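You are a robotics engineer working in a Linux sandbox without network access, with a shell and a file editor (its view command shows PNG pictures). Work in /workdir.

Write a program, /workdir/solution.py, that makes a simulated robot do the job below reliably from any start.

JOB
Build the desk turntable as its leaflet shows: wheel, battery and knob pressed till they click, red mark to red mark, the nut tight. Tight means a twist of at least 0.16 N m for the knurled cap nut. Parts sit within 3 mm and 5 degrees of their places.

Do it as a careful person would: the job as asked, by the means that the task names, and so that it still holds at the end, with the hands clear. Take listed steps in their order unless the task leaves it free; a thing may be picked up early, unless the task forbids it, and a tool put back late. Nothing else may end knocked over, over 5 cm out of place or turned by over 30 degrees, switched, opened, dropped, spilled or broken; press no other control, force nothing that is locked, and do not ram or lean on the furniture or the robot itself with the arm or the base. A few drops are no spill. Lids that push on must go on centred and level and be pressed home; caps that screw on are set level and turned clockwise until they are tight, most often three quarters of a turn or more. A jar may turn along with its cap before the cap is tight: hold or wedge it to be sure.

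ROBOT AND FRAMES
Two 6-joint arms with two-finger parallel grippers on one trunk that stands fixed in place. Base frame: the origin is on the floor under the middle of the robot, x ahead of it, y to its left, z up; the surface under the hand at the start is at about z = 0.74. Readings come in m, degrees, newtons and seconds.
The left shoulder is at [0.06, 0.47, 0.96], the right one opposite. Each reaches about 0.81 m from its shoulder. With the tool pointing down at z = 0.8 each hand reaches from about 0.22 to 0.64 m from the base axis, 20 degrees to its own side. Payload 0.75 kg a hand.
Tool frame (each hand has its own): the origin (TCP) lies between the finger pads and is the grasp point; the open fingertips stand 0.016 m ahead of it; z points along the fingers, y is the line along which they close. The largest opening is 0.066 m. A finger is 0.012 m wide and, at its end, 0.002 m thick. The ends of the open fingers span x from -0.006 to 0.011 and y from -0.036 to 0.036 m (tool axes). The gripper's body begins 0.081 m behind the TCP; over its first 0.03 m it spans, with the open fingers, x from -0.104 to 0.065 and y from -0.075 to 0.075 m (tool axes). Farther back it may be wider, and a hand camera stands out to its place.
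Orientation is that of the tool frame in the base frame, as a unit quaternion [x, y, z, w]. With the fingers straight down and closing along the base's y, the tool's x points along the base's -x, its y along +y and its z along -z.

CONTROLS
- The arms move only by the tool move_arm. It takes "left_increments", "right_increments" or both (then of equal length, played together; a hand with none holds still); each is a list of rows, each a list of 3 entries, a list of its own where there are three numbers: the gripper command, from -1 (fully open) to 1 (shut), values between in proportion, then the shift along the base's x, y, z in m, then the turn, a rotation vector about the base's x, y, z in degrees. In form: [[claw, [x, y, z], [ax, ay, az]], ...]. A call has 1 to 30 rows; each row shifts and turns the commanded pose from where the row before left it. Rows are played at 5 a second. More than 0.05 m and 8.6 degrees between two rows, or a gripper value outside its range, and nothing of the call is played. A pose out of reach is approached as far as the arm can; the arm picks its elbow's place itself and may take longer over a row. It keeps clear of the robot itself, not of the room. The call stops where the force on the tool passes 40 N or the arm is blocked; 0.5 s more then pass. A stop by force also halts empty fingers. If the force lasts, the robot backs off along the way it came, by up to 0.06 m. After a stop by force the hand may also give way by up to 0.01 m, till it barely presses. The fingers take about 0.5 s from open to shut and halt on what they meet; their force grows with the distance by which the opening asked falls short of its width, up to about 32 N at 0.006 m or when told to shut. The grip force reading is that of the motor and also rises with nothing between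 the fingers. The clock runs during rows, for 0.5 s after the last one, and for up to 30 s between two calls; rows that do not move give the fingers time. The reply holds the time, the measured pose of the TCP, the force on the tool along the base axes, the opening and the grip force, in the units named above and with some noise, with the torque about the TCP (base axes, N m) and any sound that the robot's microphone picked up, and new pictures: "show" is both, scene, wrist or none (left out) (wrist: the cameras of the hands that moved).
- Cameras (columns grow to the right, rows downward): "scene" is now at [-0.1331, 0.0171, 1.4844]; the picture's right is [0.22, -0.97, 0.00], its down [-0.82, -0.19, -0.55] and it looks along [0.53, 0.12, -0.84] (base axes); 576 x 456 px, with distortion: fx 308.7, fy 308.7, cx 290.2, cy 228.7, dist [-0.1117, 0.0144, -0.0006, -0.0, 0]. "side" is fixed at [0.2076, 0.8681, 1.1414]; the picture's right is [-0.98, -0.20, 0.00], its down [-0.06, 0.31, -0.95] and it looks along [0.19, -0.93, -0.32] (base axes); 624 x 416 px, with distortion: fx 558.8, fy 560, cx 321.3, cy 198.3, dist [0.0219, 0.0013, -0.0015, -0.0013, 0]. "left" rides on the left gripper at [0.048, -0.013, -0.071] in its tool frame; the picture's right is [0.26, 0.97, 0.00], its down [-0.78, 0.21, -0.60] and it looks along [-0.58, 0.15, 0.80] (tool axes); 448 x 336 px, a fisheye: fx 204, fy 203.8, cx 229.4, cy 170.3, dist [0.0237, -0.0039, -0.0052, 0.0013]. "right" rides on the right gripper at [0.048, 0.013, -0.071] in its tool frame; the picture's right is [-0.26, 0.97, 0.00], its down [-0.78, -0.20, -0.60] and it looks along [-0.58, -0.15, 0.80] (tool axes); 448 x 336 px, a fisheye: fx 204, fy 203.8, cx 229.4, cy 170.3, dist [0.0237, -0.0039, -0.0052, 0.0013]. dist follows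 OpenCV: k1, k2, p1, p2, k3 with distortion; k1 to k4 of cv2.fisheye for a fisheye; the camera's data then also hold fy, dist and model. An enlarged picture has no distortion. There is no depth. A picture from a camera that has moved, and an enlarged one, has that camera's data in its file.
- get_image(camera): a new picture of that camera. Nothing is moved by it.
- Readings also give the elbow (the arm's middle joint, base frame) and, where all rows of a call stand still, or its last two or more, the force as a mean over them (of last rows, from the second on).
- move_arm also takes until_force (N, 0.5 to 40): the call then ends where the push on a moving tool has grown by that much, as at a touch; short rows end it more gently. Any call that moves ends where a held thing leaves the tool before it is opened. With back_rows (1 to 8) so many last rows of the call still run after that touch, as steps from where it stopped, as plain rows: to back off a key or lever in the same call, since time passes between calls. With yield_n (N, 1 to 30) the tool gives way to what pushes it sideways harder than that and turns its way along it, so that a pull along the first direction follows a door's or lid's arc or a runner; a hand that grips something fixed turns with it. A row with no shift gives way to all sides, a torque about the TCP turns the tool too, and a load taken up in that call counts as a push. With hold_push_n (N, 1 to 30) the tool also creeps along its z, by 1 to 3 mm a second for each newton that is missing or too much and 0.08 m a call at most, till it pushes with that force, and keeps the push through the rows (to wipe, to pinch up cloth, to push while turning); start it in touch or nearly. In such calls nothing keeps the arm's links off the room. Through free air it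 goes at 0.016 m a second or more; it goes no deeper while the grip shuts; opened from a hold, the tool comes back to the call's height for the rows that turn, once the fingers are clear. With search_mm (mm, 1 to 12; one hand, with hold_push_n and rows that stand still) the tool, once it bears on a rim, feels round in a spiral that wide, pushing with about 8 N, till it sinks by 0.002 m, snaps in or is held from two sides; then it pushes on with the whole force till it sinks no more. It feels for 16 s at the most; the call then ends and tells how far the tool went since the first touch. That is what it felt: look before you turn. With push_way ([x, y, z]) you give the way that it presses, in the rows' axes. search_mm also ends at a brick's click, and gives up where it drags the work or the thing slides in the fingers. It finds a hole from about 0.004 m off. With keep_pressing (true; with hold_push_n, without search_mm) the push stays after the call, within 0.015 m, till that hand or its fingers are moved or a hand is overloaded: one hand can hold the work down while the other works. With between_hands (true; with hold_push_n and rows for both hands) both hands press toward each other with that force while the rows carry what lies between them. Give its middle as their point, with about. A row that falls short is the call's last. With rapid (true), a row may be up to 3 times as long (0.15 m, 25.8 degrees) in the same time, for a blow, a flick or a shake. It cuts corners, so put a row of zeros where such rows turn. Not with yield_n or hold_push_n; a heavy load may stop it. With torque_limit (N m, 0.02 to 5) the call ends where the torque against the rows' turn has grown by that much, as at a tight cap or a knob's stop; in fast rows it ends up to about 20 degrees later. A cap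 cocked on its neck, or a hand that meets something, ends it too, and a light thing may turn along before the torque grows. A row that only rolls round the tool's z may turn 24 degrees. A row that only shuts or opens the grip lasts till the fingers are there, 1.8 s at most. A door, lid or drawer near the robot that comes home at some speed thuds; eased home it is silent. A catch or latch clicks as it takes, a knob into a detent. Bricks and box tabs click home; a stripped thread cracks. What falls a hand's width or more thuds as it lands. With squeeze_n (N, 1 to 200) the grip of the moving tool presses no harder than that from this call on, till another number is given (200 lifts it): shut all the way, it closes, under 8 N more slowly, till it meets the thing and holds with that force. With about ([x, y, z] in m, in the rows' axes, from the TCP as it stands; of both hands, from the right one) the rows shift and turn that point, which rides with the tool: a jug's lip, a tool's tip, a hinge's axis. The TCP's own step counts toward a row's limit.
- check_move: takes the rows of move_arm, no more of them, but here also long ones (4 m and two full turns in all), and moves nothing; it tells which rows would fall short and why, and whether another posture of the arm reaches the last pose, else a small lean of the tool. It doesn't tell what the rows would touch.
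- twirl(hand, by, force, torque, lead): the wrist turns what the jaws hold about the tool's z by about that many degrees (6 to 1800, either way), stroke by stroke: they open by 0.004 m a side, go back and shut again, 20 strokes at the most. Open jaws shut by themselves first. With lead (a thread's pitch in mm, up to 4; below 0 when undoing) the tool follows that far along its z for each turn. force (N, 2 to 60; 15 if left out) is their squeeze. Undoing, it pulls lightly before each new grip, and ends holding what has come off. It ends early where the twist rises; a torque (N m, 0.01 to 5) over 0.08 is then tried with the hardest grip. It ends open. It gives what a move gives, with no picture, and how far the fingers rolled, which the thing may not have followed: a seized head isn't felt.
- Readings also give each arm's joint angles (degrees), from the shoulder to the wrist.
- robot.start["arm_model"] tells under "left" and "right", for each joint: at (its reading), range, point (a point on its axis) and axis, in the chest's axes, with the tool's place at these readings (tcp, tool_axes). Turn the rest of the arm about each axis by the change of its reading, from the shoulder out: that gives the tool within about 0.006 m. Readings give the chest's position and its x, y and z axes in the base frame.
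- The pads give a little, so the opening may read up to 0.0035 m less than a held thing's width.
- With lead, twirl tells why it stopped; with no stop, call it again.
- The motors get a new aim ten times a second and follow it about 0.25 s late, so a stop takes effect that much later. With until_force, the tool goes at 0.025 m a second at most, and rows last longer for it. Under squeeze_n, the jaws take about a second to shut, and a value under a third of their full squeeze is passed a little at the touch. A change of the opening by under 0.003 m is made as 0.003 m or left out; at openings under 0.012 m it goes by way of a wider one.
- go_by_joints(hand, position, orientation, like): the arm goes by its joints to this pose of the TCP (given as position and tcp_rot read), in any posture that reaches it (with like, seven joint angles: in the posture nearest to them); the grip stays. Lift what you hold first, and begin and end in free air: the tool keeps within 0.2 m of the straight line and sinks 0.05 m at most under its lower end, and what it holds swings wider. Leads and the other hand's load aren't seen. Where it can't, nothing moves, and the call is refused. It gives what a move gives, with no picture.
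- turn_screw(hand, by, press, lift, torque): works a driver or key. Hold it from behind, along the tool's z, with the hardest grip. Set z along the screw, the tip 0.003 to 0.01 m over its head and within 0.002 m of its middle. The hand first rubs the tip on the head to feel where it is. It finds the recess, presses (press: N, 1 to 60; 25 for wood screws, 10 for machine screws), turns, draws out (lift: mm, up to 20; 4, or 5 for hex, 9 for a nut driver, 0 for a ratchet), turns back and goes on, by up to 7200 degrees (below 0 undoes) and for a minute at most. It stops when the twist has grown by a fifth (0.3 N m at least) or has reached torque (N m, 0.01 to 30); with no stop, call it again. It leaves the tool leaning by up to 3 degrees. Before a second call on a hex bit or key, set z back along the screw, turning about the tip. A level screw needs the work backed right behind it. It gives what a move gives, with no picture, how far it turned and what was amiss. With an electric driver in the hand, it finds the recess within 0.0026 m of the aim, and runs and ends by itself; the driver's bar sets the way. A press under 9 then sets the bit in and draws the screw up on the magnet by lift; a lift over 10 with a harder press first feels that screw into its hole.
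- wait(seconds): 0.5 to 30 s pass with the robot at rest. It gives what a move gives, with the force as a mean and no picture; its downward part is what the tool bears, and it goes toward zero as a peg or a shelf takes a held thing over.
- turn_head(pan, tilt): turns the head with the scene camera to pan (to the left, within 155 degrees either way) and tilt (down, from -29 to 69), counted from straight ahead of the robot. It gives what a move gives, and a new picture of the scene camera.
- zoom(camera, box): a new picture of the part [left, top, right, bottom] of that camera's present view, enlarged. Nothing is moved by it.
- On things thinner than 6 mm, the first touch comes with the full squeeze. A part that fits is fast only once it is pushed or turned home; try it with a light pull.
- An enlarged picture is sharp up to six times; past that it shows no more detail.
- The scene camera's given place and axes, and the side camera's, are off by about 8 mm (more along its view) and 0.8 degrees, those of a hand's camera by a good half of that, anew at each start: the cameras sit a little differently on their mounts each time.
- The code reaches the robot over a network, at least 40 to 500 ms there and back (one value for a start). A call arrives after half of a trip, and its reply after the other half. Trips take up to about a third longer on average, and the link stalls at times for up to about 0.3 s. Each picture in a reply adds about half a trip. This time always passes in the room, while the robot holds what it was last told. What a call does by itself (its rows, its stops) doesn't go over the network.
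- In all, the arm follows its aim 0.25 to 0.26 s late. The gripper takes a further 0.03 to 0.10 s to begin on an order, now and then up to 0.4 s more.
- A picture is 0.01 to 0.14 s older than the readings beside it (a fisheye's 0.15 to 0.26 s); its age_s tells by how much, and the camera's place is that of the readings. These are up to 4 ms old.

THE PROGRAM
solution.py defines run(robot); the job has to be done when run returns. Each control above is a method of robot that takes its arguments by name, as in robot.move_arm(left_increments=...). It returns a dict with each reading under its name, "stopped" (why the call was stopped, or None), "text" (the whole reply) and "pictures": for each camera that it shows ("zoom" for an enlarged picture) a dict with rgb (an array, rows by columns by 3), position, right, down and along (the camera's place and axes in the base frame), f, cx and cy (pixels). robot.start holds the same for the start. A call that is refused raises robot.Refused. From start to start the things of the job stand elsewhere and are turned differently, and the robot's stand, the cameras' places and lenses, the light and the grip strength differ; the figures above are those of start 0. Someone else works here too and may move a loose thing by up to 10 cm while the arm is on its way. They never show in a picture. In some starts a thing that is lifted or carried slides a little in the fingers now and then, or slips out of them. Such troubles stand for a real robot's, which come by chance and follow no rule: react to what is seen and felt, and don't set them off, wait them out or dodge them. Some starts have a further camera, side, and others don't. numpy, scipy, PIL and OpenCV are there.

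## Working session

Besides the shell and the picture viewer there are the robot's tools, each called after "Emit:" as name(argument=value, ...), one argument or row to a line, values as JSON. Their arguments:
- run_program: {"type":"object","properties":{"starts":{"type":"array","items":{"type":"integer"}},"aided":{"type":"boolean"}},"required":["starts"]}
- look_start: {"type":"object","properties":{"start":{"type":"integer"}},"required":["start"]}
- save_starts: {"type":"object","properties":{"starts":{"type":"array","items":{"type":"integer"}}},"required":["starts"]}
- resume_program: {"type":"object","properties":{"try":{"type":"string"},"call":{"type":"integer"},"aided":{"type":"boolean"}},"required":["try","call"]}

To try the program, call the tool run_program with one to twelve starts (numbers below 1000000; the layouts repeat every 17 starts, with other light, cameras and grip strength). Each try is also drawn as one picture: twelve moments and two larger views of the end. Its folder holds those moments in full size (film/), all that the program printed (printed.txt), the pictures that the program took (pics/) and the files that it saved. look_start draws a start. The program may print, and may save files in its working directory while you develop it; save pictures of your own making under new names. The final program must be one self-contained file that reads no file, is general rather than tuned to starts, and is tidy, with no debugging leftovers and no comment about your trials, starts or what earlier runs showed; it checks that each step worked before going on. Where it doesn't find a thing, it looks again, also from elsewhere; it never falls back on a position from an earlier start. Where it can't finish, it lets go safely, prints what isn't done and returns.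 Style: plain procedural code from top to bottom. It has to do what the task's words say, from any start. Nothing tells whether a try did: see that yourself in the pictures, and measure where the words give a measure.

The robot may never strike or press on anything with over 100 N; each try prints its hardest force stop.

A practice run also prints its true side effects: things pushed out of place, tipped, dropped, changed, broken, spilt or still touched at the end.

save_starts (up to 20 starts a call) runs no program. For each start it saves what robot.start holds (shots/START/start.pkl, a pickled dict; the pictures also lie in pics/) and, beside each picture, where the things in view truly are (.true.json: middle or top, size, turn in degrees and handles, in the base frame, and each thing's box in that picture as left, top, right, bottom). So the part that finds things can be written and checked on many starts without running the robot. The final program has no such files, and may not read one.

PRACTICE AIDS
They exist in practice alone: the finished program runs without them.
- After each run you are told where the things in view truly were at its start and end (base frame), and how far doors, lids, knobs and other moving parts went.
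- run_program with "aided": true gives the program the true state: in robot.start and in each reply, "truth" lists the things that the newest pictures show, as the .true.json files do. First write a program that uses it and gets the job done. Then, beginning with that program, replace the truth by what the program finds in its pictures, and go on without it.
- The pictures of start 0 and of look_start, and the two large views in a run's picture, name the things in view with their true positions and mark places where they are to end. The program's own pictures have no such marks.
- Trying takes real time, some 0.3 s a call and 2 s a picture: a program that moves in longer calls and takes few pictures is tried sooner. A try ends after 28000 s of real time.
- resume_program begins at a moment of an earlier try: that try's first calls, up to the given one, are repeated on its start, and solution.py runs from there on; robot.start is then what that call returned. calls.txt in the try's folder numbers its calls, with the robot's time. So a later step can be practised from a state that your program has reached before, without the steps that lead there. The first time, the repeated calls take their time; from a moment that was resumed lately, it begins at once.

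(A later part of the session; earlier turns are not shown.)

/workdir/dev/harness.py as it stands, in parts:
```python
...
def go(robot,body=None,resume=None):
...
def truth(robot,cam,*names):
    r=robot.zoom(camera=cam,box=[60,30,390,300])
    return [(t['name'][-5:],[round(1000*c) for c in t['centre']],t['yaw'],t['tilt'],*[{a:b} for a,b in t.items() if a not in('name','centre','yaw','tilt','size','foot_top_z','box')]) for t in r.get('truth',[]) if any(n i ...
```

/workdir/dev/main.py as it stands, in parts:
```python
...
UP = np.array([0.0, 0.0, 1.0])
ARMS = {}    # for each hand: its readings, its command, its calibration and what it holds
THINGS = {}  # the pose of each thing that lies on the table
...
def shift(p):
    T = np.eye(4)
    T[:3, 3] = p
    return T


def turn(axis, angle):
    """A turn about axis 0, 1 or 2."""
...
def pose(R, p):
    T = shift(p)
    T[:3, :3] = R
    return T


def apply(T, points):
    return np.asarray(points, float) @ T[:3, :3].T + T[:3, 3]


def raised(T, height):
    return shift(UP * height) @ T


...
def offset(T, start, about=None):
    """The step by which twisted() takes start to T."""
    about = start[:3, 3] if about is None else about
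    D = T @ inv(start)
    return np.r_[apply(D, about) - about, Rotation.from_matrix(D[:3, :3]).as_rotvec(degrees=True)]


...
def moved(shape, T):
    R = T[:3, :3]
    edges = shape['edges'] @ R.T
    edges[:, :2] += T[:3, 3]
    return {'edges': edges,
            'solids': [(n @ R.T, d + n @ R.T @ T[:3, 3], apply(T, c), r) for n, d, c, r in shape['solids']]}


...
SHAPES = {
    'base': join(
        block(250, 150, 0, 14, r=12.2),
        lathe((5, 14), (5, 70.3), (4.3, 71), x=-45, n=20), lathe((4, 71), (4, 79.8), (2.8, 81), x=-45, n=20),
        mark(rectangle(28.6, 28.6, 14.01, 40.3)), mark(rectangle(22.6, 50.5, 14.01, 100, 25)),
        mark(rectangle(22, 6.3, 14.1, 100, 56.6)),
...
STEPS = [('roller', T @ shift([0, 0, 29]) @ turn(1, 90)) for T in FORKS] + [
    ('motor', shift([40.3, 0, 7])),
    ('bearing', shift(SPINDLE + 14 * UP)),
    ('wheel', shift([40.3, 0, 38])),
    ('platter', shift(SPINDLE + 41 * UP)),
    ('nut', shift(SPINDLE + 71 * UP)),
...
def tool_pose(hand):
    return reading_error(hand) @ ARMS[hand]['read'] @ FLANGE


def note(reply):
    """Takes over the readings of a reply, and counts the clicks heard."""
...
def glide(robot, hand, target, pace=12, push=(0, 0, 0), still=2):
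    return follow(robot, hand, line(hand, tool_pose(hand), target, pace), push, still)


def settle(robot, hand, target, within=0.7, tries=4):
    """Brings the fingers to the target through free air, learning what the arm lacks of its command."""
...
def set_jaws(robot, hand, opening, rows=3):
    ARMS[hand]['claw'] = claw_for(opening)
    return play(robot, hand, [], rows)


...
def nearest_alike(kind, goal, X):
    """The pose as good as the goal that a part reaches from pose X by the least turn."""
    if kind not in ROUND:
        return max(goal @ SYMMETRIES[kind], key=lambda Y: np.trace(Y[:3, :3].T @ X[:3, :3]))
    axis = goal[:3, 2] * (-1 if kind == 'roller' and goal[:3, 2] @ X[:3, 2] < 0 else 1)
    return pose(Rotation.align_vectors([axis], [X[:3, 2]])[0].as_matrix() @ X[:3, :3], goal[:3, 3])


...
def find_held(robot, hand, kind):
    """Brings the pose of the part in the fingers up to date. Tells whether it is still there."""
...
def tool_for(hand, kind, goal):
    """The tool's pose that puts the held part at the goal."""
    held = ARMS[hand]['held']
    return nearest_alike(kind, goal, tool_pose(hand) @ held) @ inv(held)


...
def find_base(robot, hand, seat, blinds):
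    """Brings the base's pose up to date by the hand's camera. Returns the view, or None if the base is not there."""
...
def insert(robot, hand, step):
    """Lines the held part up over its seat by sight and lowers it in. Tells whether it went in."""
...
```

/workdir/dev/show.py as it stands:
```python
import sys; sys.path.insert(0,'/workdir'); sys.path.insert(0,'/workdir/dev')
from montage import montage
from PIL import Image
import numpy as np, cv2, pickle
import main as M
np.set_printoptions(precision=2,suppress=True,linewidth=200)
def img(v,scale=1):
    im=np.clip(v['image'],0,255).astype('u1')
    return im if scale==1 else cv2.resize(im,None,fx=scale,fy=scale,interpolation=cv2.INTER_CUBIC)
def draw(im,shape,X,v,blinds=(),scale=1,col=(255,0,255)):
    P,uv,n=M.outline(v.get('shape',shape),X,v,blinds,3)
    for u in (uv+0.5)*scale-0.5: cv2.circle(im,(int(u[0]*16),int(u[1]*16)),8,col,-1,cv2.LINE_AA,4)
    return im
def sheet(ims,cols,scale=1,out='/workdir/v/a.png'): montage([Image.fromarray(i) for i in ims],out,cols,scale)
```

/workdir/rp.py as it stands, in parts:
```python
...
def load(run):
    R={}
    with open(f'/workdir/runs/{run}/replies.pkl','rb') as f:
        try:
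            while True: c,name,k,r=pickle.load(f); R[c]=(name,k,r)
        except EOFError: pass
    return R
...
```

```bash
cd /workdir && cat src/6_planning.py src/7_calibrate.py src/8_handling.py src/9_run.py
```

```text
# ---------------------------------------------------------------- planning

PINCH = np.array([2.5, 0.0, 11.0])   # where the pads take hold, in the tool's frame
PLAY = 14.0                          # how much wider than a part the jaws open round it
ROUND = ('roller', 'bearing', 'wheel', 'platter', 'nut', 'knob')


def spins(count):
    return np.array([turn(2, a) for a in np.arange(count) * 360 / count])


# The turns that leave a part as good as it was.
SYMMETRIES = {kind: spins(24 if kind in ROUND else 4 if kind == 'motor' else 1) for kind in SHAPES}
SYMMETRIES['roller'] = np.concatenate([spins(24), turn(1, 180) @ spins(24)])

# Where a part may be pinched (the fingers close along y of that frame), its width there, and what that costs.
HOLDS = {
    'base': [(shift(SPINDLE + 48 * UP) @ S, 10, 0) for S in spins(24)],
    'roller': [(np.eye(4), 24, 0), (turn(0, 90), 25.4, 1)],
    'motor': [(shift(18 * UP), 28, 0)] + [(shift(38 * UP) @ turn(2, a), 5, 3) for a in (22.5, 45, 67.5)],
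    'bearing': [(shift(16 * UP), 26, 0)],
    'wheel': [(shift(9.5 * UP), 30, 0)],
    'platter': [(shift(20 * UP), 36, 0)],
    'nut': [(shift(10 * UP), 28, 0)],
    'guard': [(shift(53 * UP) @ S, width, cost) for S, width, cost in zip(spins(4), (40, 12) * 2, (0.5, 0) * 2)],
    'knob': [(shift(12 * UP), 22, 0)],
    'battery': [(shift(18 * UP) @ S, width, 0) for S, width in zip(spins(4), (50, 22) * 2)]
    + [(shift(15 * UP) @ turn(0, a), 30, 0) for a in (90, -90)],
}

# A grip is the tool's pose in the part's frame, the part's width, and the grip's cost.
GRIPS = {kind: [(H @ turn(1, pitch) @ shift(-PINCH), width, cost) for H, width, cost in holds
                for pitch in np.arange(0, 360, 7.5)] for kind, holds in HOLDS.items()}


def hand_points(opening):
    """Points over the fingers, the hand's camera and the face of the gripper's body."""
    finger = [[x, opening / 2 + y, z] for z in np.r_[17, np.arange(13, -81, -6)]
              for x in np.linspace(np.interp(z, [-45, -35, 17], [-24, -20, -2.5]),
                                   np.interp(z, [-45, -30, 17], [28, 21, 7.8]), 4 if z > -10 else 8)
              for y in (np.interp(z, [-35, 17], [5, 0]), np.interp(z, [-35, 17], [26, 2]))]
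    body = [[x, y, -78] for x in np.linspace(-107, 68, 21) for y in np.linspace(-78, 78, 19) if abs(x) < 40 or abs(y) < 40]
    camera = [[x, y, -61] for x in (38, 48, 58) for y in np.linspace(-24, 24, 7)]
    return np.concatenate([finger, np.array(finger) * [1, -1, 1], body, camera])


def relief(solids):
    """The height of the solids' tops over each cell of the table."""
    heights = np.full(GROUND.shape[:2], TABLE, 'f4')
    for normals, distances, middle, radius in solids:
        (top, left), (bottom, right) = cell_of(middle - radius), cell_of(middle + radius)
        box = np.s_[top:bottom + 1, left:right + 1]
        rise = np.where(np.abs(normals[:, 2]) < 1e-4, 1e-4, normals[:, 2])
        z = (distances + 1 - GROUND[box][..., :2] @ normals[:, :2].T) / rise
        roof, floor = z[..., rise > 0].min(-1), z[..., rise < 0].max(-1)
        heights[box] = np.maximum(heights[box], np.where(roof > floor, roof, 0))
    return heights


def reliefs(but):
    """The heights round a part that is to be handled, with no margin and with two wider ones."""
    heights = relief(obstacles(but) + WORLD['leaflet'])
    return [cv2.dilate(heights, cv2.getStructuringElement(cv2.MORPH_ELLIPSE, (size, size))) for size in (1, 5, 9)]


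def strain(hand, tools, slack=0):
    """How awkward each tool pose is for the arm; infinite where it is out of reach."""
    _, _, elbow, roll, pitch, spin = np.abs(inverse(hand, tools) - ARMS[hand]['zero']).T
    tilt = np.degrees(np.arccos(np.clip(-tools[:, 2, 2], -1, 1)))
    cost = ((tilt / 40) ** 2 + (np.maximum(70 - elbow, 0) / 25) ** 2 + (roll / 120) ** 2 + (spin / 160) ** 4
            + (np.maximum(35 - pitch, 0) / 20) ** 2 + 15 * tools[:, 2, 1] ** 2)
    margin = np.min([(elbow - 32) / 2, 150 - elbow, 120 - roll, pitch - 15, 115 - pitch, (160 - spin) / 3], 0)
    return np.where(margin > -slack, cost, np.inf)


def crowding(tools, width, heights):
    """How near the open hand comes to other things at each tool pose; infinite where it would touch."""
    points = hand_points(min(width + PLAY, WIDEST)) @ tools[:, :3, :3].transpose(0, 2, 1) + tools[:, None, :3, 3]
    cells = cell_of(points)
    touch, near, nearish = [(points[..., 2] < level[cells] + gap).any(1) for level, gap in zip(heights, (0.5, 1.5, 2))]
    return np.where(touch, np.inf, 2 * near + 0.5 * nearish)


def levelled(kind, X):
    """A round part's pose, turned about its axis so that its y lies level."""
    if kind not in ROUND or abs(X[2, 2]) > 0.99:
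        return X
    y = unit(np.cross(UP, X[:3, 2]))
    return pose(np.c_[np.cross(y, X[:3, 2]), y, X[:3, 2]], X[:3, 3])


def options(kind, X, heights, steepest=61):
    """For each hand and grip: the least cost of holding the part at pose X, and the tool's pose for it."""
    grips, widths, costs = map(np.array, zip(*GRIPS[kind]))
    tools = levelled(kind, X) @ SYMMETRIES[kind] @ grips[:, None]
    usable = (-tools[..., 2, 2] > np.cos(np.radians(steepest))) & (np.abs(tools[..., 2, 1]) < 0.3)
    cost = np.full((2,) + usable.shape, np.inf)
    if usable.any():
        cost[:, usable] = [strain(hand, tools[usable]) for hand in SIDE]
    for width in set(widths):
        chosen = np.isfinite(cost).any(0) & (widths == width)[:, None]
        cost[:, chosen] += crowding(tools[chosen], width, heights)
    return (cost.min(2) + costs).ravel(), tools[np.arange(len(grips)), cost.argmin(2)].reshape(-1, 4, 4)


def free_spots(name, heights, shunned):
    """A few places with room for the part and the fingers, spread over the arms' easy reach."""
    kind = kind_of(name)
    free = (heights[0] <= TABLE) & (WORLD['area'] > 0) & ~shunned
    room = cv2.distanceTransform(free.astype('u1'), cv2.DIST_L2, 5) * CELL - SIZES[kind]
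    cost = np.where(room > 12, np.maximum(36 - room, 0) * 8, np.inf)
    spots = []
    for x, y in ((300, 0), (310, 200), (310, -200), (430, 200), (430, -200)):
        total = cost + norm(GROUND[..., :2] - [x, y], axis=2)
        best = np.unravel_index(total.argmin(), total.shape)
        if np.isfinite(total[best]):
            spots.append(GROUND[best])
    return spots


def waypoints(name, heights, shunned):
    """The poses in which the part could be set down for the time being."""
    kind = kind_of(name)
    rests = RESTS[kind][:2 if kind in ('battery', 'roller') else 1]
    rests += RESTS[kind][2:] if kind in ROUND and kind != 'roller' and THINGS[name][2, 2] < -0.5 else []
    return [resting(kind, rest, yaw, x, y) for x, y, _ in free_spots(name, heights, shunned) for rest, period in rests
            for yaw in np.arange(0, {'battery': 360, 'platter': 1}.get(kind, period or 1), 30)]


def plan(name, seat, shunned=None):
    """The next move that takes a part toward its seat; with cells to shun, out of them to a place on the way.
    Returns the hand, the grip, the tool's poses at both ends, and the place on the table unless it is the seat."""
    kind, heights = kind_of(name), reliefs(but=name)
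    pick, pick_tools = options(kind, THINGS[name], heights)
    put, put_tools = options(kind, seat, heights, steepest=3 if kind == 'nut' else 47)
    ends = [(put if shunned is None else put + np.inf, put_tools, None)]
    if np.min(pick + ends[0][0]) > 5 and kind != 'base':
        places = waypoints(name, heights, np.zeros(heights[0].shape, bool) if shunned is None else shunned)
        stops = [options(kind, X, heights) for X in places]
        costs = np.array([cost for cost, _ in stops]).reshape(-1, len(put))
        onward = put
        for _ in range(3):
            remaining = np.minimum((costs + onward).min(1), 60) + 3
            onward = np.minimum(put, (costs + remaining[:, None]).min(0, initial=np.inf))
        ends += [(cost + rest, tools, X) for (cost, tools), rest, X in zip(stops, remaining, places)]
    cost, tools, place = min(ends, key=lambda end: np.min(pick + end[0]))
    best = np.argmin(pick + cost)
    if not np.isfinite(pick + cost)[best]:
        return None
    hand, grip = divmod(best, len(GRIPS[kind]))
    return {'hand': list(SIDE)[hand], 'grip': GRIPS[kind][grip][0], 'width': GRIPS[kind][grip][1],
            'pick': pick_tools[best], 'put': tools[best], 'place': place, 'cost': (pick + cost)[best]}


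def footprint(poses, margin):
    """The cells that the base sweeps between these poses."""
    corners = np.concatenate([apply(X, rectangle(250 + 2 * margin, 150 + 2 * margin, 0, r=12 + margin)) for X in poses])
    hull = cv2.convexHull(np.c_[cell_of(corners)[::-1]].astype('i4'))
    return cv2.fillConvexPoly(np.zeros(GROUND.shape[:2], 'u1'), hull, 1) > 0


def in_the_way(cells):
    return [name for name, X in THINGS.items()
            if name != 'base' and cells[cell_of(apply(X, SHAPES[kind_of(name)]['edges'][:, 0]))].any()]


def awkwardness(X):
    """How hard the seats of a base at pose X are to reach for the nearer arm, the nut's above all."""
    seats = np.array([apply(X, seat[:3, 3]) for _, seat in STEPS])
    reach = np.min([norm((seats - shoulder(hand))[:, :2], axis=1) for hand in SIDE], 0)
    nut = reach[[kind for kind, _ in STEPS].index('nut')]
    return np.sum((np.maximum(reach - 530, 0) / 50) ** 2) + (max(nut - 530, 0) / 15) ** 2


def corridor(X, Y):
    return footprint([X, Y], 2) | footprint([twisted(X, offset(Y, X) * 0.3, X[:3, 3]), Y], 12)


def choose_stand():
    """Where the base should stand: in easy reach, at the end of a straight way with little in it."""
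    X = THINGS['base']
    tolls = {'holder': 100, 'platter': 8}
    trials = [(awkwardness(X) - 2, X)]
    for x in range(310, 480, 15):
        for y in range(-120, 200, 15):
            Y = pose(X[:3, :3], [x, y, X[2, 3]])
            if WORLD['area'][footprint([Y], 20)].all():
                toll = sum(tolls.get(name, 1) for name in in_the_way(corridor(X, Y)))
                trials.append((awkwardness(Y) + toll + norm((Y - X)[:2, 3]) / 150, Y))
    return min(trials, key=lambda trial: trial[0])[1]


# ---------------------------------------------------------------- calibration

def pointing(azimuth, tilt=0):
    """The tool pointing down, leaning out by tilt toward the azimuth, its camera looking that way."""
    return turn(2, azimuth) @ turn(1, 180 - tilt)


def viewpoint(hand, point, swing, tilt, distance):
    """The tool pose whose camera looks at the point from that far."""
    T = pointing(heading(point - shoulder(hand)) + swing, tilt)
    return shift(point - apply(T @ ARMS[hand]['eye'], [0, 0, distance])) @ T


def find_fingers(robot, hand):
    """Finds where the hand's camera truly sits from the fingers' outlines at three openings."""
    arm = ARMS[hand]
    views = []
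    for opening in (34, 50, WIDEST):
        set_jaws(robot, hand, opening, 4)
        view = zoom(robot, hand, (112, 84, 336, 252))
        view.update(camera=arm['eye'], blinds=[], shape=fingers_shape(arm['opening']))
        view['shape']['solids'] = []
        views.append(view)
    trials = []
    for depth in (-10, -5, 0, 5, 10):
        X = slide(views[-1]['shape'], shift(arm['eye'][:3, 2] * depth), views[-1], 14, shrink=3, level=False)[1]
        X = fit(views[-1]['shape'], X, views[-1:], [5, 5, 5, 0.2, 0.2, 0.2], reaches=(16, 10, 6, 4))[0]
        trials.append(fit(views[-1]['shape'], X, views, [4, 4, 4, 0.4, 0.4, 0.4], reaches=(6, 4, 3), expected=np.eye(4)))
    X, quality = max(trials, key=lambda trial: trial[1])
    eye = inv(X) @ arm['eye']
    arm['eye fix'], arm['eye'] = arm['eye fix'] @ inv(arm['eye']) @ eye, eye
    return quality


def solve_zeros(sightings, base):
    """Finds the joints' zero errors and the base's pose from sightings of the base. Returns the worst misfit too."""
    def misfits(x):
        zeros, X = {'left': x[:6], 'right': x[6:12]}, on_table(*x[12:15]) @ shift(UP * x[15])
        errors = [offset(forward(hand, q + zeros[hand]) @ FLANGE, X @ tool) for hand, q, tool in sightings]
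        priors = np.r_[x[:12] / np.tile([1, 1, 1, 4, 4, 4], 2), (x[12:14] - base[:2, 3]) / 12, x[15] / 2]
        return np.r_[np.ravel(np.array(errors) * [1, 1, 1, 4, 4, 4]), priors]

    result = least_squares(misfits, np.r_[np.zeros(12), base[:2, 3], heading(base[:, 0]), 0])
    ARMS['left']['zero'], ARMS['right']['zero'] = result.x[:6], result.x[6:12]
    return on_table(*result.x[12:15]) @ shift(UP * result.x[15]), np.abs(result.fun[:6 * len(sightings)]).max()


def sight_base(view, X, radius, blinds=()):
    """The base's pose in a hand's view, sought within radius of X, and how well it fits."""
    shape, freedom = shape_of('base'), (30, 30, 30, 5, 5, 5)
    trials = []
    for yaw in (0, -5, 5):
        start = slide(shape, X @ turn(2, yaw), view, radius, blinds, 4, level=False)[1]
        trials.append(fit(shape, start, [view], freedom, blinds, (16, 8, 4, 3, 3)))
        if trials[-1][1] > 0.7:
            break
    return max(trials, key=lambda trial: trial[1])


def calibrate(robot):
    """Calibrates the fingers, the joints and the head camera by views of the base. Tells whether they agree."""
    seen, sightings = THINGS['base'], []
    for hand in SIDE:
        for k, (swing, tilt, distance) in enumerate([(0, 10, 350), (-35, 15, 290), (0, 25, 360), (35, 15, 290)]):
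            centre = apply(THINGS['base'], 14 * UP)
            travel(robot, hand, viewpoint(hand, centre, swing, tilt, distance))
            if k == 0 and find_fingers(robot, hand) < 0.7:
                return False
            view = look(robot, hand, centre, 170)
            X, quality = sight_base(view, THINGS['base'], 50)
            if quality < 0.55:
                return False
            sightings.append((hand, ARMS[hand]['joints'], inv(X) @ view['tool']))
            THINGS['base'], misfit = solve_zeros(sightings, seen)
        park(robot, hand)
    view = look(robot, 'scene', apply(seen, 14 * UP), 130)
    X, quality = fit(SHAPES['base'], seen, [view], (10, 10, 10, 0.6, 0.6, 0.6), reaches=(8, 4, 3, 3))
    if quality < 0.55 or misfit > 4:
        return False
    WORLD['head fix'] = inv(view['given']) @ THINGS['base'] @ inv(X) @ view['camera']
    return True


# ---------------------------------------------------------------- handling

HOVER = 45.0
# How high over its seat a part first meets it, and the forces with which it is pressed home.
ENTRY = {'roller': 15, 'motor': 7, 'bearing': 67, 'wheel': 9, 'platter': 40, 'nut': 10, 'guard': 14, 'knob': 12, 'battery': 8}
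CLICKING = ('wheel', 'knob', 'battery')


def nearest_alike(kind, goal, X):
    """The pose as good as the goal that a part reaches from pose X by the least turn."""
    if kind not in ROUND:
        return max(goal @ SYMMETRIES[kind], key=lambda Y: np.trace(Y[:3, :3].T @ X[:3, :3]))
    axis = goal[:3, 2] * (-1 if kind == 'roller' and goal[:3, 2] @ X[:3, 2] < 0 else 1)
    return pose(Rotation.align_vectors([axis], [X[:3, 2]])[0].as_matrix() @ X[:3, :3], goal[:3, 3])


def refine(name, view, radius):
    """A lying thing's pose in a hand's view, sought within radius of where it was, and how well it fits."""
    shape, X, blinds = shape_of(kind_of(name)), THINGS[name], obstacles(but=name)
    start = slide(shape, X, view, radius, blinds, 3)[1]
    return max((fit(shape, Y, [view], (6, 6, 1, 1, 1, 10), blinds, (12, 6, 4, 3)) for Y in (X, start)), key=lambda trial: trial[1])


def inspect(robot, hand, name):
    """Brings the places of a thing and its neighbours up to date by the hand's camera. Tells whether it is there."""
    kind = kind_of(name)
    middle = middle_of(kind, THINGS[name])
    view = look(robot, hand, middle, SIZES[kind] + 45)
    for other in [other for other in THINGS if other != name]:
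        if norm(middle_of(kind_of(other), THINGS[other]) - middle) < SIZES[kind_of(other)] + 45:
            X, quality = refine(other, view, 6)
            if quality > 0.6 and len(outline(SHAPES[kind_of(other)], X, view)[0]) > 80:
                THINGS[other] = X
    X, quality = refine(name, view, 12)
    if quality < 0.6 and kind != 'base':
        X, quality = max((X, quality), recognise(kind, view, middle, 20, obstacles(but=name)), key=lambda trial: trial[1])
    if quality < 0.45:
        del THINGS[name]
        return False
    THINGS[name] = read_label(X, view)[0] if kind == 'battery' else X
    return True


def let_go(robot, hand, rise=HOVER):
    """Opens the jaws where the hand stands and lifts it clear."""
    arm = ARMS[hand]
    set_jaws(robot, hand, arm['width'] + PLAY, 4)
    glide(robot, hand, raised(tool_pose(hand), rise))


def pick(robot, name, seat, shunned=None):
    """Takes hold of a thing for its next move. Returns that move, or None if it did not work."""
    kind, move = kind_of(name), None
    for _ in range(3):
        move = plan(name, seat, shunned)
        if move is None:
            return None
        hand, arm = move['hand'], ARMS[move['hand']]
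        park(robot, 'left' if hand == 'right' else 'right')
        arm['claw'], arm['width'] = claw_for(move['width'] + PLAY), move['width']
        if not travel(robot, hand, raised(move['pick'], HOVER)) or not inspect(robot, hand, name):
            return None
        target = nearest_alike(kind, THINGS[name], move['pick'] @ inv(move['grip'])) @ move['grip']
        change = offset(target, move['pick'])
        cost = strain(hand, target[None], slack=3) + crowding(target[None], move['width'], reliefs(but=name))
        if norm(change[:3]) < 20 and norm(change[3:]) < 15 and np.isfinite(cost):
            break
    else:
        return None
    settle(robot, hand, raised(target, 22), within=1.5, tries=3)
    if glide(robot, hand, target, pace=8):
        settle(robot, hand, target, within=2, tries=1)
        set_jaws(robot, hand, 0, 5)
        if -5 < arm['opening'] - move['width'] < 2.5 and arm['opening'] > 1:
            arm['held'] = inv(tool_pose(hand)) @ THINGS.pop(name)
            arm['held'][1, 3] -= apply(arm['held'] @ move['grip'], PINCH)[1]
            return move
    let_go(robot, hand)
    return None


def find_held(robot, hand, kind):
    """Brings the pose of the part in the fingers up to date. Tells whether it is still there."""
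    arm, shape = ARMS[hand], SHAPES[kind]
    if arm['opening'] < max(arm['width'] - 6, 1):
        return False
    view = look(robot, hand, middle_of(kind, tool_pose(hand) @ arm['held']), SIZES[kind] + 8)
    X, freedom = view['tool'] @ arm['held'], (3, 3, 3, 5, 5, 5)
    trials = [fit(shape, start, [view], freedom, (), (reach, 12, 6, 4, 3), expected=X, spacing=6)
              for start, reach in ((X, 12), (slide(shape, X, view, 8, shrink=5, level=False)[1], 24))]
    X, quality = max(trials, key=lambda trial: trial[1])
    if quality > 0.3:
        arm['held'] = inv(view['tool']) @ X
    return quality > 0.3


def tool_for(hand, kind, goal):
    """The tool's pose that puts the held part at the goal."""
    held = ARMS[hand]['held']
    return nearest_alike(kind, goal, tool_pose(hand) @ held) @ inv(held)


def set_down(robot, hand, name, place):
    """Stands the held part on the table."""
    kind = kind_of(name)
    if find_held(robot, hand, kind):
        THINGS[name] = nearest_alike(kind, place, tool_pose(hand) @ ARMS[hand]['held'])
    glide(robot, hand, tool_for(hand, kind, place), pace=8)
    let_go(robot, hand)


def find_base(robot, hand, seat, blinds):
    """Brings the base's pose up to date by the hand's camera. Returns the view, or None if the base is not there."""
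    view = look(robot, hand, apply(THINGS['base'], seat[:3, 3] * [0.7, 0.7, 0] + 20 * UP), 110)
    X, quality = fit(shape_of('base'), THINGS['base'], [view], (4, 4, 4, 1, 1, 2), blinds, (8, 4, 3, 3))
    if quality < 0.6:
        X, quality = max((X, quality), sight_base(view, THINGS['base'], 30, blinds), key=lambda trial: trial[1])
    if quality < 0.45:
        return None
    THINGS['base'] = X
    return view


def press(robot, hand, target, force):
    """Pushes down with a force that grows evenly, and eases off again."""
    q, way = joints_for(hand, target), np.sign(joints_for(hand, raised(target, -5)) - joints_for(hand, target))
    play(robot, hand, [command_for(hand, q, way * (f > 0), -f * UP) for f in np.r_[np.arange(2, force, 3), force, force, force]], still=0)
    follow(robot, hand, [ARMS[hand]['joints']] * 3)


def height_over(hand, target):
    return tool_pose(hand)[2, 3] - target[2, 3]


def insert(robot, hand, step):
    """Lines the held part up over its seat by sight and lowers it in. Tells whether it went in."""
    (kind, seat), arm = STEPS[step], ARMS[hand]
    entry = ENTRY[kind]
    for attempt in range(6):
        if not find_held(robot, hand, kind):
            return False
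        find_base(robot, hand, seat, moved(SHAPES[kind], tool_pose(hand) @ arm['held'])['solids'])
        target = tool_for(hand, kind, THINGS['base'] @ seat)
        settle(robot, hand, raised(target, entry + 3), within=0.6, tries=6)
        glide(robot, hand, raised(target, entry - 7), pace=2.5)
        if height_over(hand, target) < entry - 3.5:
            return glide(robot, hand, target, pace=5)
        glide(robot, hand, raised(target, entry + 8))
    return False


def check_seat(robot, hand, step):
    """Looks at the part on the base. Returns its pose, or None if it is not seen, and whether it sits in its place."""
    kind, seat = STEPS[step]
    view = find_base(robot, hand, seat, moved(SHAPES[kind], THINGS['base'] @ seat)['solids'])
    if view is None:
        return None, False
    place, blinds = THINGS['base'] @ seat, moved(shape_of('base'), THINGS['base'])['solids']
    trials = [fit(SHAPES[kind], raised(place, height), [view], (1, 1, 5, 4, 4, 4), blinds, (8, 4, 3, 3)) for height in (0, 3, 7)]
    X, quality = max(trials, key=lambda trial: trial[1])
    error = offset(X, nearest_alike(kind, place, X))
    return (X, norm(error[:3]) < 2.2 and norm(error[3:]) < 4) if quality > 0.4 else (None, False)


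def tighten(robot, hand):
    reply = note(robot.twirl(hand=hand, by=1080, force=15, torque=0.22, lead=1.25))
    ARMS[hand]['command'] = ARMS[hand]['read']


def mount(robot, hand, name, step):
    """Fits the held part. Tells whether it then sits in its place."""
    kind, seat = STEPS[step]
    clicks = WORLD['clicks']
    if not insert(robot, hand, step):
        return False
    for force in (10, 20, 30) if kind in CLICKING else (4,):
        if WORLD['clicks'] == clicks:
            press(robot, hand, tool_for(hand, kind, THINGS['base'] @ seat), force)
    if kind == 'nut':
        tighten(robot, hand)
    let_go(robot, hand, rise=max(HOVER, ENTRY[kind] + 10))
    check_seat(robot, hand, step)
    WORLD['done'][step] = name
    return True


def advance(robot, name, step, stand=None, shunned=None):
    """Makes one move with a part: to its seat if that can be done, else to a better place on the table."""
    kind, seat = STEPS[step]
    move = pick(robot, name, (THINGS['base'] if stand is None else stand) @ seat, shunned)
    if move is None:
        return
    hand = move['hand']
    glide(robot, hand, raised(tool_pose(hand), 15), pace=6, still=0)
    travel(robot, hand, raised(move['put'], 25 if move['place'] is not None else ENTRY[kind] + 14))
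    if move['place'] is not None:
        set_down(robot, hand, name, move['place'])
    elif not mount(robot, hand, name, step):
        raise RuntimeError('mount failed')


def pull_base(robot, stand):
    """Slides the base by its spindle to its new stand."""
    move = pick(robot, 'base', stand)
    if move is not None:
        hand = move['hand']
        here = tool_pose(hand)
        target = shift((stand - here @ ARMS[hand]['held'])[:3, 3] * [1, 1, 0]) @ here
        glide(robot, hand, target, pace=8, push=3 * unit((target - here)[:3, 3]))
        follow(robot, hand, [ARMS[hand]['joints']] * 2)
        THINGS['base'] = tool_pose(hand) @ ARMS[hand]['held']
        let_go(robot, hand, rise=60)
        THINGS['base'] = on_table(*THINGS['base'][:2, 3], heading(THINGS['base'][:, 0]))
        inspect(robot, hand, 'base')


def make_room(robot, stand):
    """Moves one part out of the base's way or, with the way clear, the base itself."""
    way = corridor(THINGS['base'], stand)
    shunned = way | footprint([stand], 25)
    for name in in_the_way(way):
        steps = [step for step, (kind, _) in enumerate(STEPS) if kind == kind_of(name)]
        if steps and plan(name, stand @ STEPS[steps[0]][1], shunned):
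            return advance(robot, name, steps[0], stand, shunned)
    pull_base(robot, stand)


# ---------------------------------------------------------------- the job

def wake(robot):
    WORLD.update({'done': {}, 'clicks': 0, 'head fix': np.eye(4), 'calibrated': False})
    for hand in SIDE:
        ARMS[hand] = {'zero': np.zeros(6), 'trim': np.zeros(6), 'claw': -1, 'eye fix': np.eye(4),
                      'lens': robot.start['pictures'][hand]}
    note(robot.start)
    for hand, arm in ARMS.items():
        arm['eye'] = inv(tool_pose(hand)) @ camera_pose(arm['lens'])
        jump(robot, hand, PARKED)
    WORLD['lens'] = robot.turn_head(pan=0, tilt=50)['pictures']['scene']


def next_move(robot):
    """Looks over the table and does the one thing that is due."""
    survey(robot)
    if 'base' not in THINGS:
        return
    if not WORLD['calibrated']:
        WORLD['calibrated'] = calibrate(robot)
        THINGS.clear()
        return
    stand = choose_stand() if awkwardness(THINGS['base']) > 3 and len(WORLD['done']) < 5 else THINGS['base']
    if stand is not THINGS['base']:
        return make_room(robot, stand)
    step = len(WORLD['done'])
    kind, seat = STEPS[step]
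    moves = {name: plan(name, THINGS['base'] @ seat) for name in THINGS if kind_of(name) == kind}
    names = [name for name in moves if moves[name]]
    if names:
        advance(robot, min(names, key=lambda name: moves[name]['cost']), step)


def run(robot):
    wake(robot)
    for _ in range(40):
        if len(WORLD['done']) < len(STEPS):
            next_move(robot)
```

```bash
cd /workdir && cat dev/harness.py && cat lg mo rp.py && cat t12.py
```

```text
"""Dev harness: logs, overlays, checkpoints, replay."""
import sys, os, time, pickle, copy, traceback, glob
sys.path.insert(0,'/workdir/dev')
import numpy as np, cv2
import main as M
np.set_printoptions(precision=1,suppress=True,linewidth=200)
S=dict(call=0,t=0,depth=0,log=None,fits=[],truth={},save=True,npic=0,replies={},last=None)
def log(*a):
    print(f"[{S['call']:4d} {S['t']:6.1f}]"+'  '*S['depth'],*a,file=S['log'],flush=True)
class Proxy:
    def __init__(s,robot): s.robot=robot; s.start=robot.start; s.Refused=robot.Refused
    def __getattr__(s,name):
        def call(**k):
            S['call']+=1
            try: r=getattr(s.robot,name)(**k)
            except s.Refused as e: log('REFUSED',name,e); raise
            S['t']=r.get('time_s',S['t'])
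            if 'left_position' in r: S['last']=r
            if S['save']:
                with open('replies.pkl','ab') as f:
                    pickle.dump((S['call'],name,k,{**r,'pictures':{c:{a:b for a,b in p.items() if a!='rgb' or name=='turn_head'} for c,p in r.get('pictures',{}).items()}}),f)
            extra=[l for l in r['text'].split('\n') if not l.startswith(('time_s','left_','right_','chest','head pan','left joints allow','right joints allow')) and l.strip()]
            if name!='zoom' and (r.get('stopped') or extra and name!='turn_head' and extra!=['ok']): log('<<',name,r.get('stopped'),' | '.join(extra)[:300])
            seen={}
            for t in r.get('truth') or []: seen.setdefault(t['name'],[]).append(t)
            S['truth'].update(seen)
            return r
        return call
def short(a):
    if isinstance(a,np.ndarray):
        if a.shape==(4,4): return f"<{a[0,3]:.1f},{a[1,3]:.1f},{a[2,3]:.1f} t{M.angle_between(a[:3,2],M.UP*np.sign(a[2,2]+1e-9)):.1f} y{M.heading(a[:,0]):.0f}>"
        return str(a) if a.size<8 else '.'
    if isinstance(a,dict): return ('{'+' '.join(f'{k}={short(v)}' for k,v in a.items() if k!='grip')+'}') if 'grip' in a else '.'
    if isinstance(a,tuple): return '('+' '.join(map(short,a))+')'
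    if isinstance(a,(float,np.floating)): return f'{a:.2f}'
    if isinstance(a,(str,int,bool,np.bool_,np.integer)) or a is None: return str(a)
    return ''
def overlay(tag):
    byview={}
    for shape,X,q,views,blinds in S['fits']:
        for v in views:
            e=byview.setdefault(id(v),(v,{}))[1]; k=len(shape['edges'])
            if k not in e or q>e[k][2]: e[k]=(shape,X,q,blinds)
    S['fits'].clear()
    for v,e in byview.values():
        im=np.clip(v['image'],0,255).astype('u1'); y=14
        for shape,X,q,blinds in e.values():
            for u in M.outline(v.get('shape',shape),X,v,blinds,5)[1]: cv2.circle(im,(int(u[0]*16),int(u[1]*16)),12,(255,0,255),-1,cv2.LINE_AA,4)
        cv2.putText(im,f"{v.get('call',0)} {tag} "+' '.join(f'{x[2]:.2f}' for x in e.values()),(3,14),0,0.5,(255,0,0),1,cv2.LINE_AA)
        cv2.imwrite(f"{S['dir']}/{v.get('call',0):04d}_{tag}.jpg",im[...,::-1],[1,92])
    return [[round(x[2],2) for x in e.values()] for v,e in byview.values()]
def trace(name,pic=False,post=None,enter=False):
    if not hasattr(M,name): return
    f=getattr(M,name)
    def g(*a,**k):
        args=' '.join(filter(None,map(short,a)))
        if enter: log(name,args); S['depth']+=1
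        if pic: S['fits'].clear()
        try: r=f(*a,**k)
        finally: S['depth']-=enter
        o=overlay(name) if pic else ''
        p=post(r,*a,**k) if post else ''
        if p is not None: log('=',name,'' if enter else args,'->',short(r),o,p)
        return r
    setattr(M,name,g)
def miss(r,robot,hand,target,*a,**k):
    L=S['last']; return f"err{M.offset(M.tool_pose(hand),target)} F{np.array(L[hand+'_wrist_force'])}"
def state(): return copy.deepcopy((M.ARMS,M.THINGS,{k:v for k,v in M.WORLD.items()}))
def restore(st):
    for d,s in zip((M.ARMS,M.THINGS,M.WORLD),copy.deepcopy(st)): d.clear(); d.update(s)
def checkpoint():
    if S['save']: pickle.dump(state(),open(f"cp/{S['call']:04d}.pkl",'wb'))
def install(dir='ov',logfile='log.txt'):
    S['log']=open(logfile,'w') if logfile else sys.stdout; S['dir']=dir; os.makedirs(dir,exist_ok=True)
    if S['save']: os.makedirs('cp',exist_ok=True)
    fit=M.fit
    def fit2(shape,X,views,freedom,blinds=(),*a,**k):
        r=fit(shape,X,views,freedom,blinds,*a,**k); S['fits'].append((shape,r[0],r[1],views,blinds)); return r
    M.fit=fit2
    zoom=M.zoom
    def zoom2(*a,**k):
        v=zoom(*a,**k); v['call']=S['call']; return v
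    M.zoom=zoom2
    ov=M.overview
    def ov2(*a,**k):
        S['view']=ov(*a,**k); return S['view']
    M.overview=ov2
    def surveyed(r,*a,**k):
        S['fits'].clear(); v=S['view']; im=np.clip(v['image'],0,255).astype('u1')
        for n,X in M.THINGS.items():
            for u in M.outline(M.shape_of(M.kind_of(n)),X,v,M.obstacles(n),3)[1]: cv2.circle(im,(int(u[0]*16),int(u[1]*16)),8,(255,0,255),-1,cv2.LINE_AA,4)
        cv2.imwrite(f"{S['dir']}/{v['call']:04d}_survey.jpg",im[...,::-1],[1,92])
        return 'missing '+str([n for n in M.NAMES if n not in M.THINGS and n not in M.WORLD['done'].values()])
    trace('survey',post=surveyed); trace('search',post=lambda r,robot,n,*a:short(M.THINGS.get(n)))
    for n in ('calibrate','advance','pick','mount','insert','pull_base','set_down','tighten','put_back','push_home','nudge'): trace(n,enter=True)
    trace('find_fingers'); trace('choose_stand'); trace('plan'); trace('solve_zeros',post=lambda *a:str([M.ARMS[h]['zero'] for h in M.SIDE]))
    trace('inspect',True,lambda r,robot,h,n:short(M.THINGS.get(n)))
    trace('find_held',True,lambda r,robot,h,*a:f"{M.ARMS[h]['held'][:3,3]} z{M.ARMS[h]['held'][:3,2]*57.3} w{M.ARMS[h]['opening']:.1f}")
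    trace('find_base',True,lambda *a:short(M.THINGS.get('base')))
    trace('check_seat',True,lambda r,robot,h,step,*a:'' if r[0] is None else str(M.offset(r[0],M.nearest_alike(M.STEPS[step][0],M.THINGS['base']@M.STEPS[step][1],r[0]))))
    for n in ('glide','settle','travel','press'): trace(n,post=miss)
    trace('set_jaws',post=lambda r,robot,h,*a:f"w{M.ARMS[h]['opening']:.1f}")
    for n in ('next_move','mount','tighten'):
        def wrap(f,n=n):
            def g(*a,**k):
                log('---- CHECKPOINT',n,S['call']); checkpoint(); return f(*a,**k)
            return g
        setattr(M,n,wrap(getattr(M,n)))
def go(robot,body=None,resume=None):
    install(); p=Proxy(robot)
    if resume:
        restore(pickle.load(open(f'/workdir/runs/{resume[0]}/cp/{resume[1]:04d}.pkl','rb'))); S['call']=resume[1]; S['last']=robot.start
        M.wake=lambda r:None
    t=time.time()
    try: (body or M.run)(p)
    except Exception as e:
        log(traceback.format_exc()); print('EXC',repr(e)[:200])
    print('done',len(M.WORLD['done']),'calls',S['call'],'t',S['t'],'real',round(time.time()-t))
class Replay:
    class Refused(Exception): pass
    def __init__(s,run,call):
        s.run=f'/workdir/runs/{run}'; s.R={}; s.n=call; s.start=None
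        with open(s.run+'/replies.pkl','rb') as f:
            try:
                while True: c,name,k,r=pickle.load(f); s.R[c]=(name,k,r)
            except EOFError: pass
        fs=sorted(glob.glob(s.run+'/pics/*_zoom.png'),key=lambda f:int(f.split('/')[-1].split('_')[0])); cs=[c for c in s.R if s.R[c][0]=='zoom']
        s.files=dict(zip(cs,fs[len(fs)-len(cs):]))
    def __getattr__(s,name):
        def call(**k):
            s.n+=1; n,kk,r=s.R[s.n]
            if n!=name: raise StopIteration(f'diverged at {s.n}: {name} vs {n}')
            r=copy.deepcopy(r)
            if name=='zoom': r['pictures']['zoom']['rgb']=cv2.imread(s.files[s.n])[...,::-1]
            return r
        return call
def replay(run,call,logfile=None):
    S['save']=False
    if S['log'] is None: install('/workdir/v/ov',logfile)
    restore(pickle.load(open(f'/workdir/runs/{run}/cp/{call:04d}.pkl','rb'))); S['call']=call
    return Proxy(Replay(run,call))
def truth(robot,cam,*names):
    r=robot.zoom(camera=cam,box=[60,30,390,300])
    return [(t['name'][-5:],[round(1000*c) for c in t['centre']],t['yaw'],t['tilt'],*[{a:b} for a,b in t.items() if a not in('name','centre','yaw','tilt','size','foot_top_z','box')]) for t in r.get('truth',[]) if any(n in t['name'] for n in names)]
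#!/bin/bash
# lg RUN [from] [to] [regex]: compact log
grep -v "joints allow\|CHECKPOINT\|= search" /workdir/runs/$1/log.txt | awk -v a=${2:-0} -v b=${3:-99999} '{n=substr($0,2,4)+0; if(n>=a&&n<=b) print}' | grep -E "${4:-.}" | sed -E 's/^\[ *([0-9]+) +([0-9]+)\.[0-9]\] */\1 /; s/ -> (True|None)//; s/ +/ /g; s/(glide|settle|travel|press) (left|right) <[^>]*>/\1/; s/ (left|right) / /' | cut -c1-${W:-170}
#!/bin/bash
# mo cols scale files...
python3 /workdir/montage.py /workdir/v/a.png "$@"
import sys,pickle,numpy as np
def load(run):
    R={}
    with open(f'/workdir/runs/{run}/replies.pkl','rb') as f:
        try:
            while True: c,name,k,r=pickle.load(f); R[c]=(name,k,r)
        except EOFError: pass
    return R
if __name__=='__main__':
    R=load(sys.argv[1])
    for c in range(int(sys.argv[2]),int(sys.argv[3])+1):
        name,k,r=R[c]
        if name=='zoom':
            if len(sys.argv)>4: print(c,[(t['centre'],t['yaw'],t['tilt'],{a:b for a,b in t.items() if a not in('name','centre','yaw','tilt','size','foot_top_z','box')}) for t in r.get('truth',[]) if any(a in t['name'] for a in sys.argv[4:])])
            continue
        h=k.get('hand') or [a for a in k if 'incr' in a][0].split('_')[0]
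        print(c,name,r['time_s'],np.round(np.array(r[h+'_position'])*1000,1),r[h+'_wrist_force'],r[h+'_wrist_torque'],r[h+'_gripper_width'],r[h+'_grasp_force'],r['stopped'] or '',r.get('heard',''))
# offline planning on the true layouts
import sys,time,json; sys.path.insert(0,'/workdir/dev')
from show import *; from truth import things
N={'turntable base':'base','roller holder':'holder','brass bearing':'bearing','stepper motor':'motor','dotted platter':'platter','wheel guard':'guard','drive wheel':'wheel','knurled cap nut':'nut','battery pack':'battery','speed knob':'knob','roller':'roller'}
for h in M.SIDE: M.ARMS[h]=dict(zero=np.zeros(6))
def load(s):
    M.THINGS.clear(); W=M.WORLD; W['done']={}; W['leaflet']=[]; k=0; T=things(s)
    line=[t['centre'][1] for t in T if 'plug' in t['name']]; line=max(line)*1000+55 if line else -330
    for t in T:
        if t['name'] not in N: continue
        n=N[t['name']]; c=np.array(t['centre'])*1000
        if n=='roller':
            k+=1; n=f'roller {k}'; rest=M.turn(1,90-t['tilt'])
        else: rest=M.RESTS[n][0][0]
        M.THINGS[n]=M.resting(M.kind_of(n),rest,t['yaw'],c[0],c[1],t['foot_top_z'][0]*1000)
    G=M.GROUND; W['area']=((G[...,0]>220)&(G[...,0]<700)&(G[...,1]>line)&(G[...,1]<line+620)).astype('u1')
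def tilt(T): return int(M.angle_between(T[:3,2],-M.UP))
def do(name,seat,shun=None):
    out=''
    for i in range(4):
        p=M.plan(name,seat,shun)
        if p is None: return out+' NONE'
        out+=f" {p['hand'][0]}{tilt(p['pick'])}>{tilt(p['put'])}({p['cost']:.0f})"
        if p['place'] is None: return out
        M.THINGS[name]=p['place']; out+='*'
        if shun is not None: return out
    return out+' LOOP'
if __name__=='__main__':
  for s in map(int,sys.argv[1:]) if sys.argv[1:] else range(17):
    load(s); t=time.time(); X=M.THINGS['base']; Y=M.choose_stand(); C=M.corridor(X,Y)
    print(s,X[:2,3],'->',Y[:2,3],round(M.awkwardness(Y),1),'missing',[n for n in M.NAMES if n not in M.THINGS])
    o=''
    for n in M.in_the_way(C):
        if n=='holder': o+=' HOLDER'; continue
        seat=[Y@S for k,S in M.STEPS if k==M.kind_of(n)][0]; o+=' '+n+do(n,seat,C|M.footprint([Y],25))
    print('   clear',o); M.THINGS['base']=Y; o=''
    for i,(k,S) in enumerate(M.STEPS):
        ns=[n for n in M.THINGS if M.kind_of(n)==k]
        if not ns: continue
        n=ns[0]; o+=' '+k[:3]+do(n,Y@S); M.WORLD['done'][i]=n; del M.THINGS[n]
    print('   ',o,round(time.time()-t))
```

```bash
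cd /workdir && cat runs/012*/printed.txt | cut -c1-330; tail -5 runs/012*/calls.txt; ls runs/012*/ ; python3 - <<'E'
import json
d=json.load(open('/workdir/shots/9/pics/000_scene.true.json')) if False else None
import glob
f=glob.glob('/workdir/shots/9/pics/*scene*.true.json')[0]
for t in json.load(open(f)): print({k:v for k,v in t.items() if k!='box'})
E
```

```text
[(' base', [373, -94, 781], -76.0, 0), ('p nut', [362, -51, 828], 16.0, 0)] [54.8 40.2 71.2 -2.2 68.6  6.1]
700.6 None None [-1.6 -1.7  7.3] w 0.0269 q 149.3 T [0.14, -0.13, 0.04] F [-5.4, -6.0, 10.0] [(' base', [373, -94, 781], -76.0, 0), ('p nut', [363, -51, 827], -127.0, 0)]
714.5 None None [-3.2 -1.5  8.8] w 0.0269 q 149.7 T [0.01, 0.01, 0.04] F [1.0, 0.6, -2.8] [(' base', [372, -95, 781], -75.0, 0), ('p nut', [361, -51, 827], -65.0, 0)]
731.5 None None [-2.1 -0.5  7. ] w 0.0266 q 149.5 T [-0.13, 0.2, 0.02] F [3.2, 3.0, -1.1] [(' base', [373, -96, 781], -76.0, 0), ('p nut', [362, -52, 826], -2.0, 0)]
745.2 None None [-2.4  0.   7.6] w 0.0266 q 149.2 T [-0.1, 0.17, 0.02] F [2.4, 3.2, 0.5] [(' base', [372, -95, 781], -76.0, 0), ('p nut', [362, -52, 824], 60.0, 0)]
760.3 None None [-2.7 -1.3  6.7] w 0.0266 q 149.5 T [-0.2, 0.15, 0.04] F [4.4, 6.2, -0.9] [(' base', [372, -95, 781], -76.0, 0), ('p nut', [361, -52, 823], 122.0, 0)]
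774.8 None None [-2.5  0.2  6.1] w 0.0264 q 149.2 T [-0.14, 0.27, 0.01] F [0.5, 2.4, 2.7] [(' base', [372, -95, 781], -76.0, 0), ('p nut', [361, -52, 822], -177.0, 0)]
788.4 None None [-2.9 -0.6  9.1] w 0.0266 q 149.3 T [-0.1, -0.02, 0.05] F [1.6, 4.3, -1.0] [(' base', [372, -96, 781], -76.0, 0), ('p nut', [361, -53, 822], -115.0, 0)]
done 7 calls 439 t 798.7 real 140
435 790.2 s move_arm
436 793.8 s move_arm
437 795.4 s move_arm
438 796.9 s move_arm
439 798.7 s move_arm
calls.txt
cp
film
film.png
log.txt
ov
pics
printed.txt
replies.pkl
solution.pyTraceback (most recent call last):
  File "<stdin>", line 5, in <module>
AttributeError: 'str' object has no attribute 'items'
```

```bash
cd /workdir && cat > solution.py <<'E'
import sys; sys.path.insert(0,'/workdir/dev')
import harness as H
from main import *
import main as M
def roll(robot,hand,angle,step=23,pre=0,post=0,**o):
    arm=ARMS[hand]; n=int(abs(angle)/step)+1; z=arm['command'][:3,2]; q0=arm['joints'][5]
    Z=[[arm['claw'],[0,0,0],[0,0,0]]]
    r=note(robot.move_arm(**{hand+'_increments':Z*pre+[[arm['claw'],[0,0,0],(z*angle/n).tolist()]]*n+Z*post},**o))
    arm['command']=arm['read'] if r['stopped'] else arm['command']@turn(2,angle)
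    return r
def body(robot):
    hand='right'; kind,seat=STEPS[7]; arm=ARMS[hand]
    M.find_held(robot,hand,kind); M.find_base(robot,hand,seat,moved(SHAPES[kind],tool_pose(hand)@arm['held'])['solids'])
    target=tool_for(hand,kind,THINGS['base']@seat)
    M.settle(robot,hand,raised(target,12.5),within=0.6,tries=6)
    M.glide(robot,hand,raised(target,7.5),pace=2,push=-1*UP)
    def show(r,t=True): print(r['time_s'],r['stopped'],r.get('heard'),(tool_pose(hand)-THINGS['base']@seat)[:3,3],'w',r['right_gripper_width'],'q',r['right_joint angles'][-1],'lag %.2f'%offset(arm['command'],arm['read'])[5],'T',r['right_wrist_torque'][2],'F',r['right_wrist_force'],[(x[1],x[2]) for x in H.truth(robot,hand,'nut','base')] if t else '',flush=True)
    for k in range(11):
        if k<6: r=roll(robot,hand,165-arm['joints'][5],step=23); show(r)
        else:
            for j in range(11):
                r=roll(robot,hand,30,step=10,post=1); show(r,j%3==0 or abs(r['right_wrist_torque'][2])>0.08)
                if abs(r['right_wrist_torque'][2])>0.3: return
        M.set_jaws(robot,hand,40,3)
        r=roll(robot,hand,-165-arm['joints'][5])
        T=tool_pose(hand); c=apply(THINGS['base'],[-45,0,max(83-k,77)])
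        goal=nearest_alike('nut',pose(np.diag([1,-1,-1.]),c),T)@shift([0.6,0,-17])
        M.settle(robot,hand,goal,within=1,tries=3)
        M.set_jaws(robot,hand,0,4)
        if k==7: return
def run(robot):
    H.go(robot,body,resume=('010_start9',386))
E
sed -i 's/        if k==7: return/        if k==8: return/' solution.py
```

```text
(no output)
```

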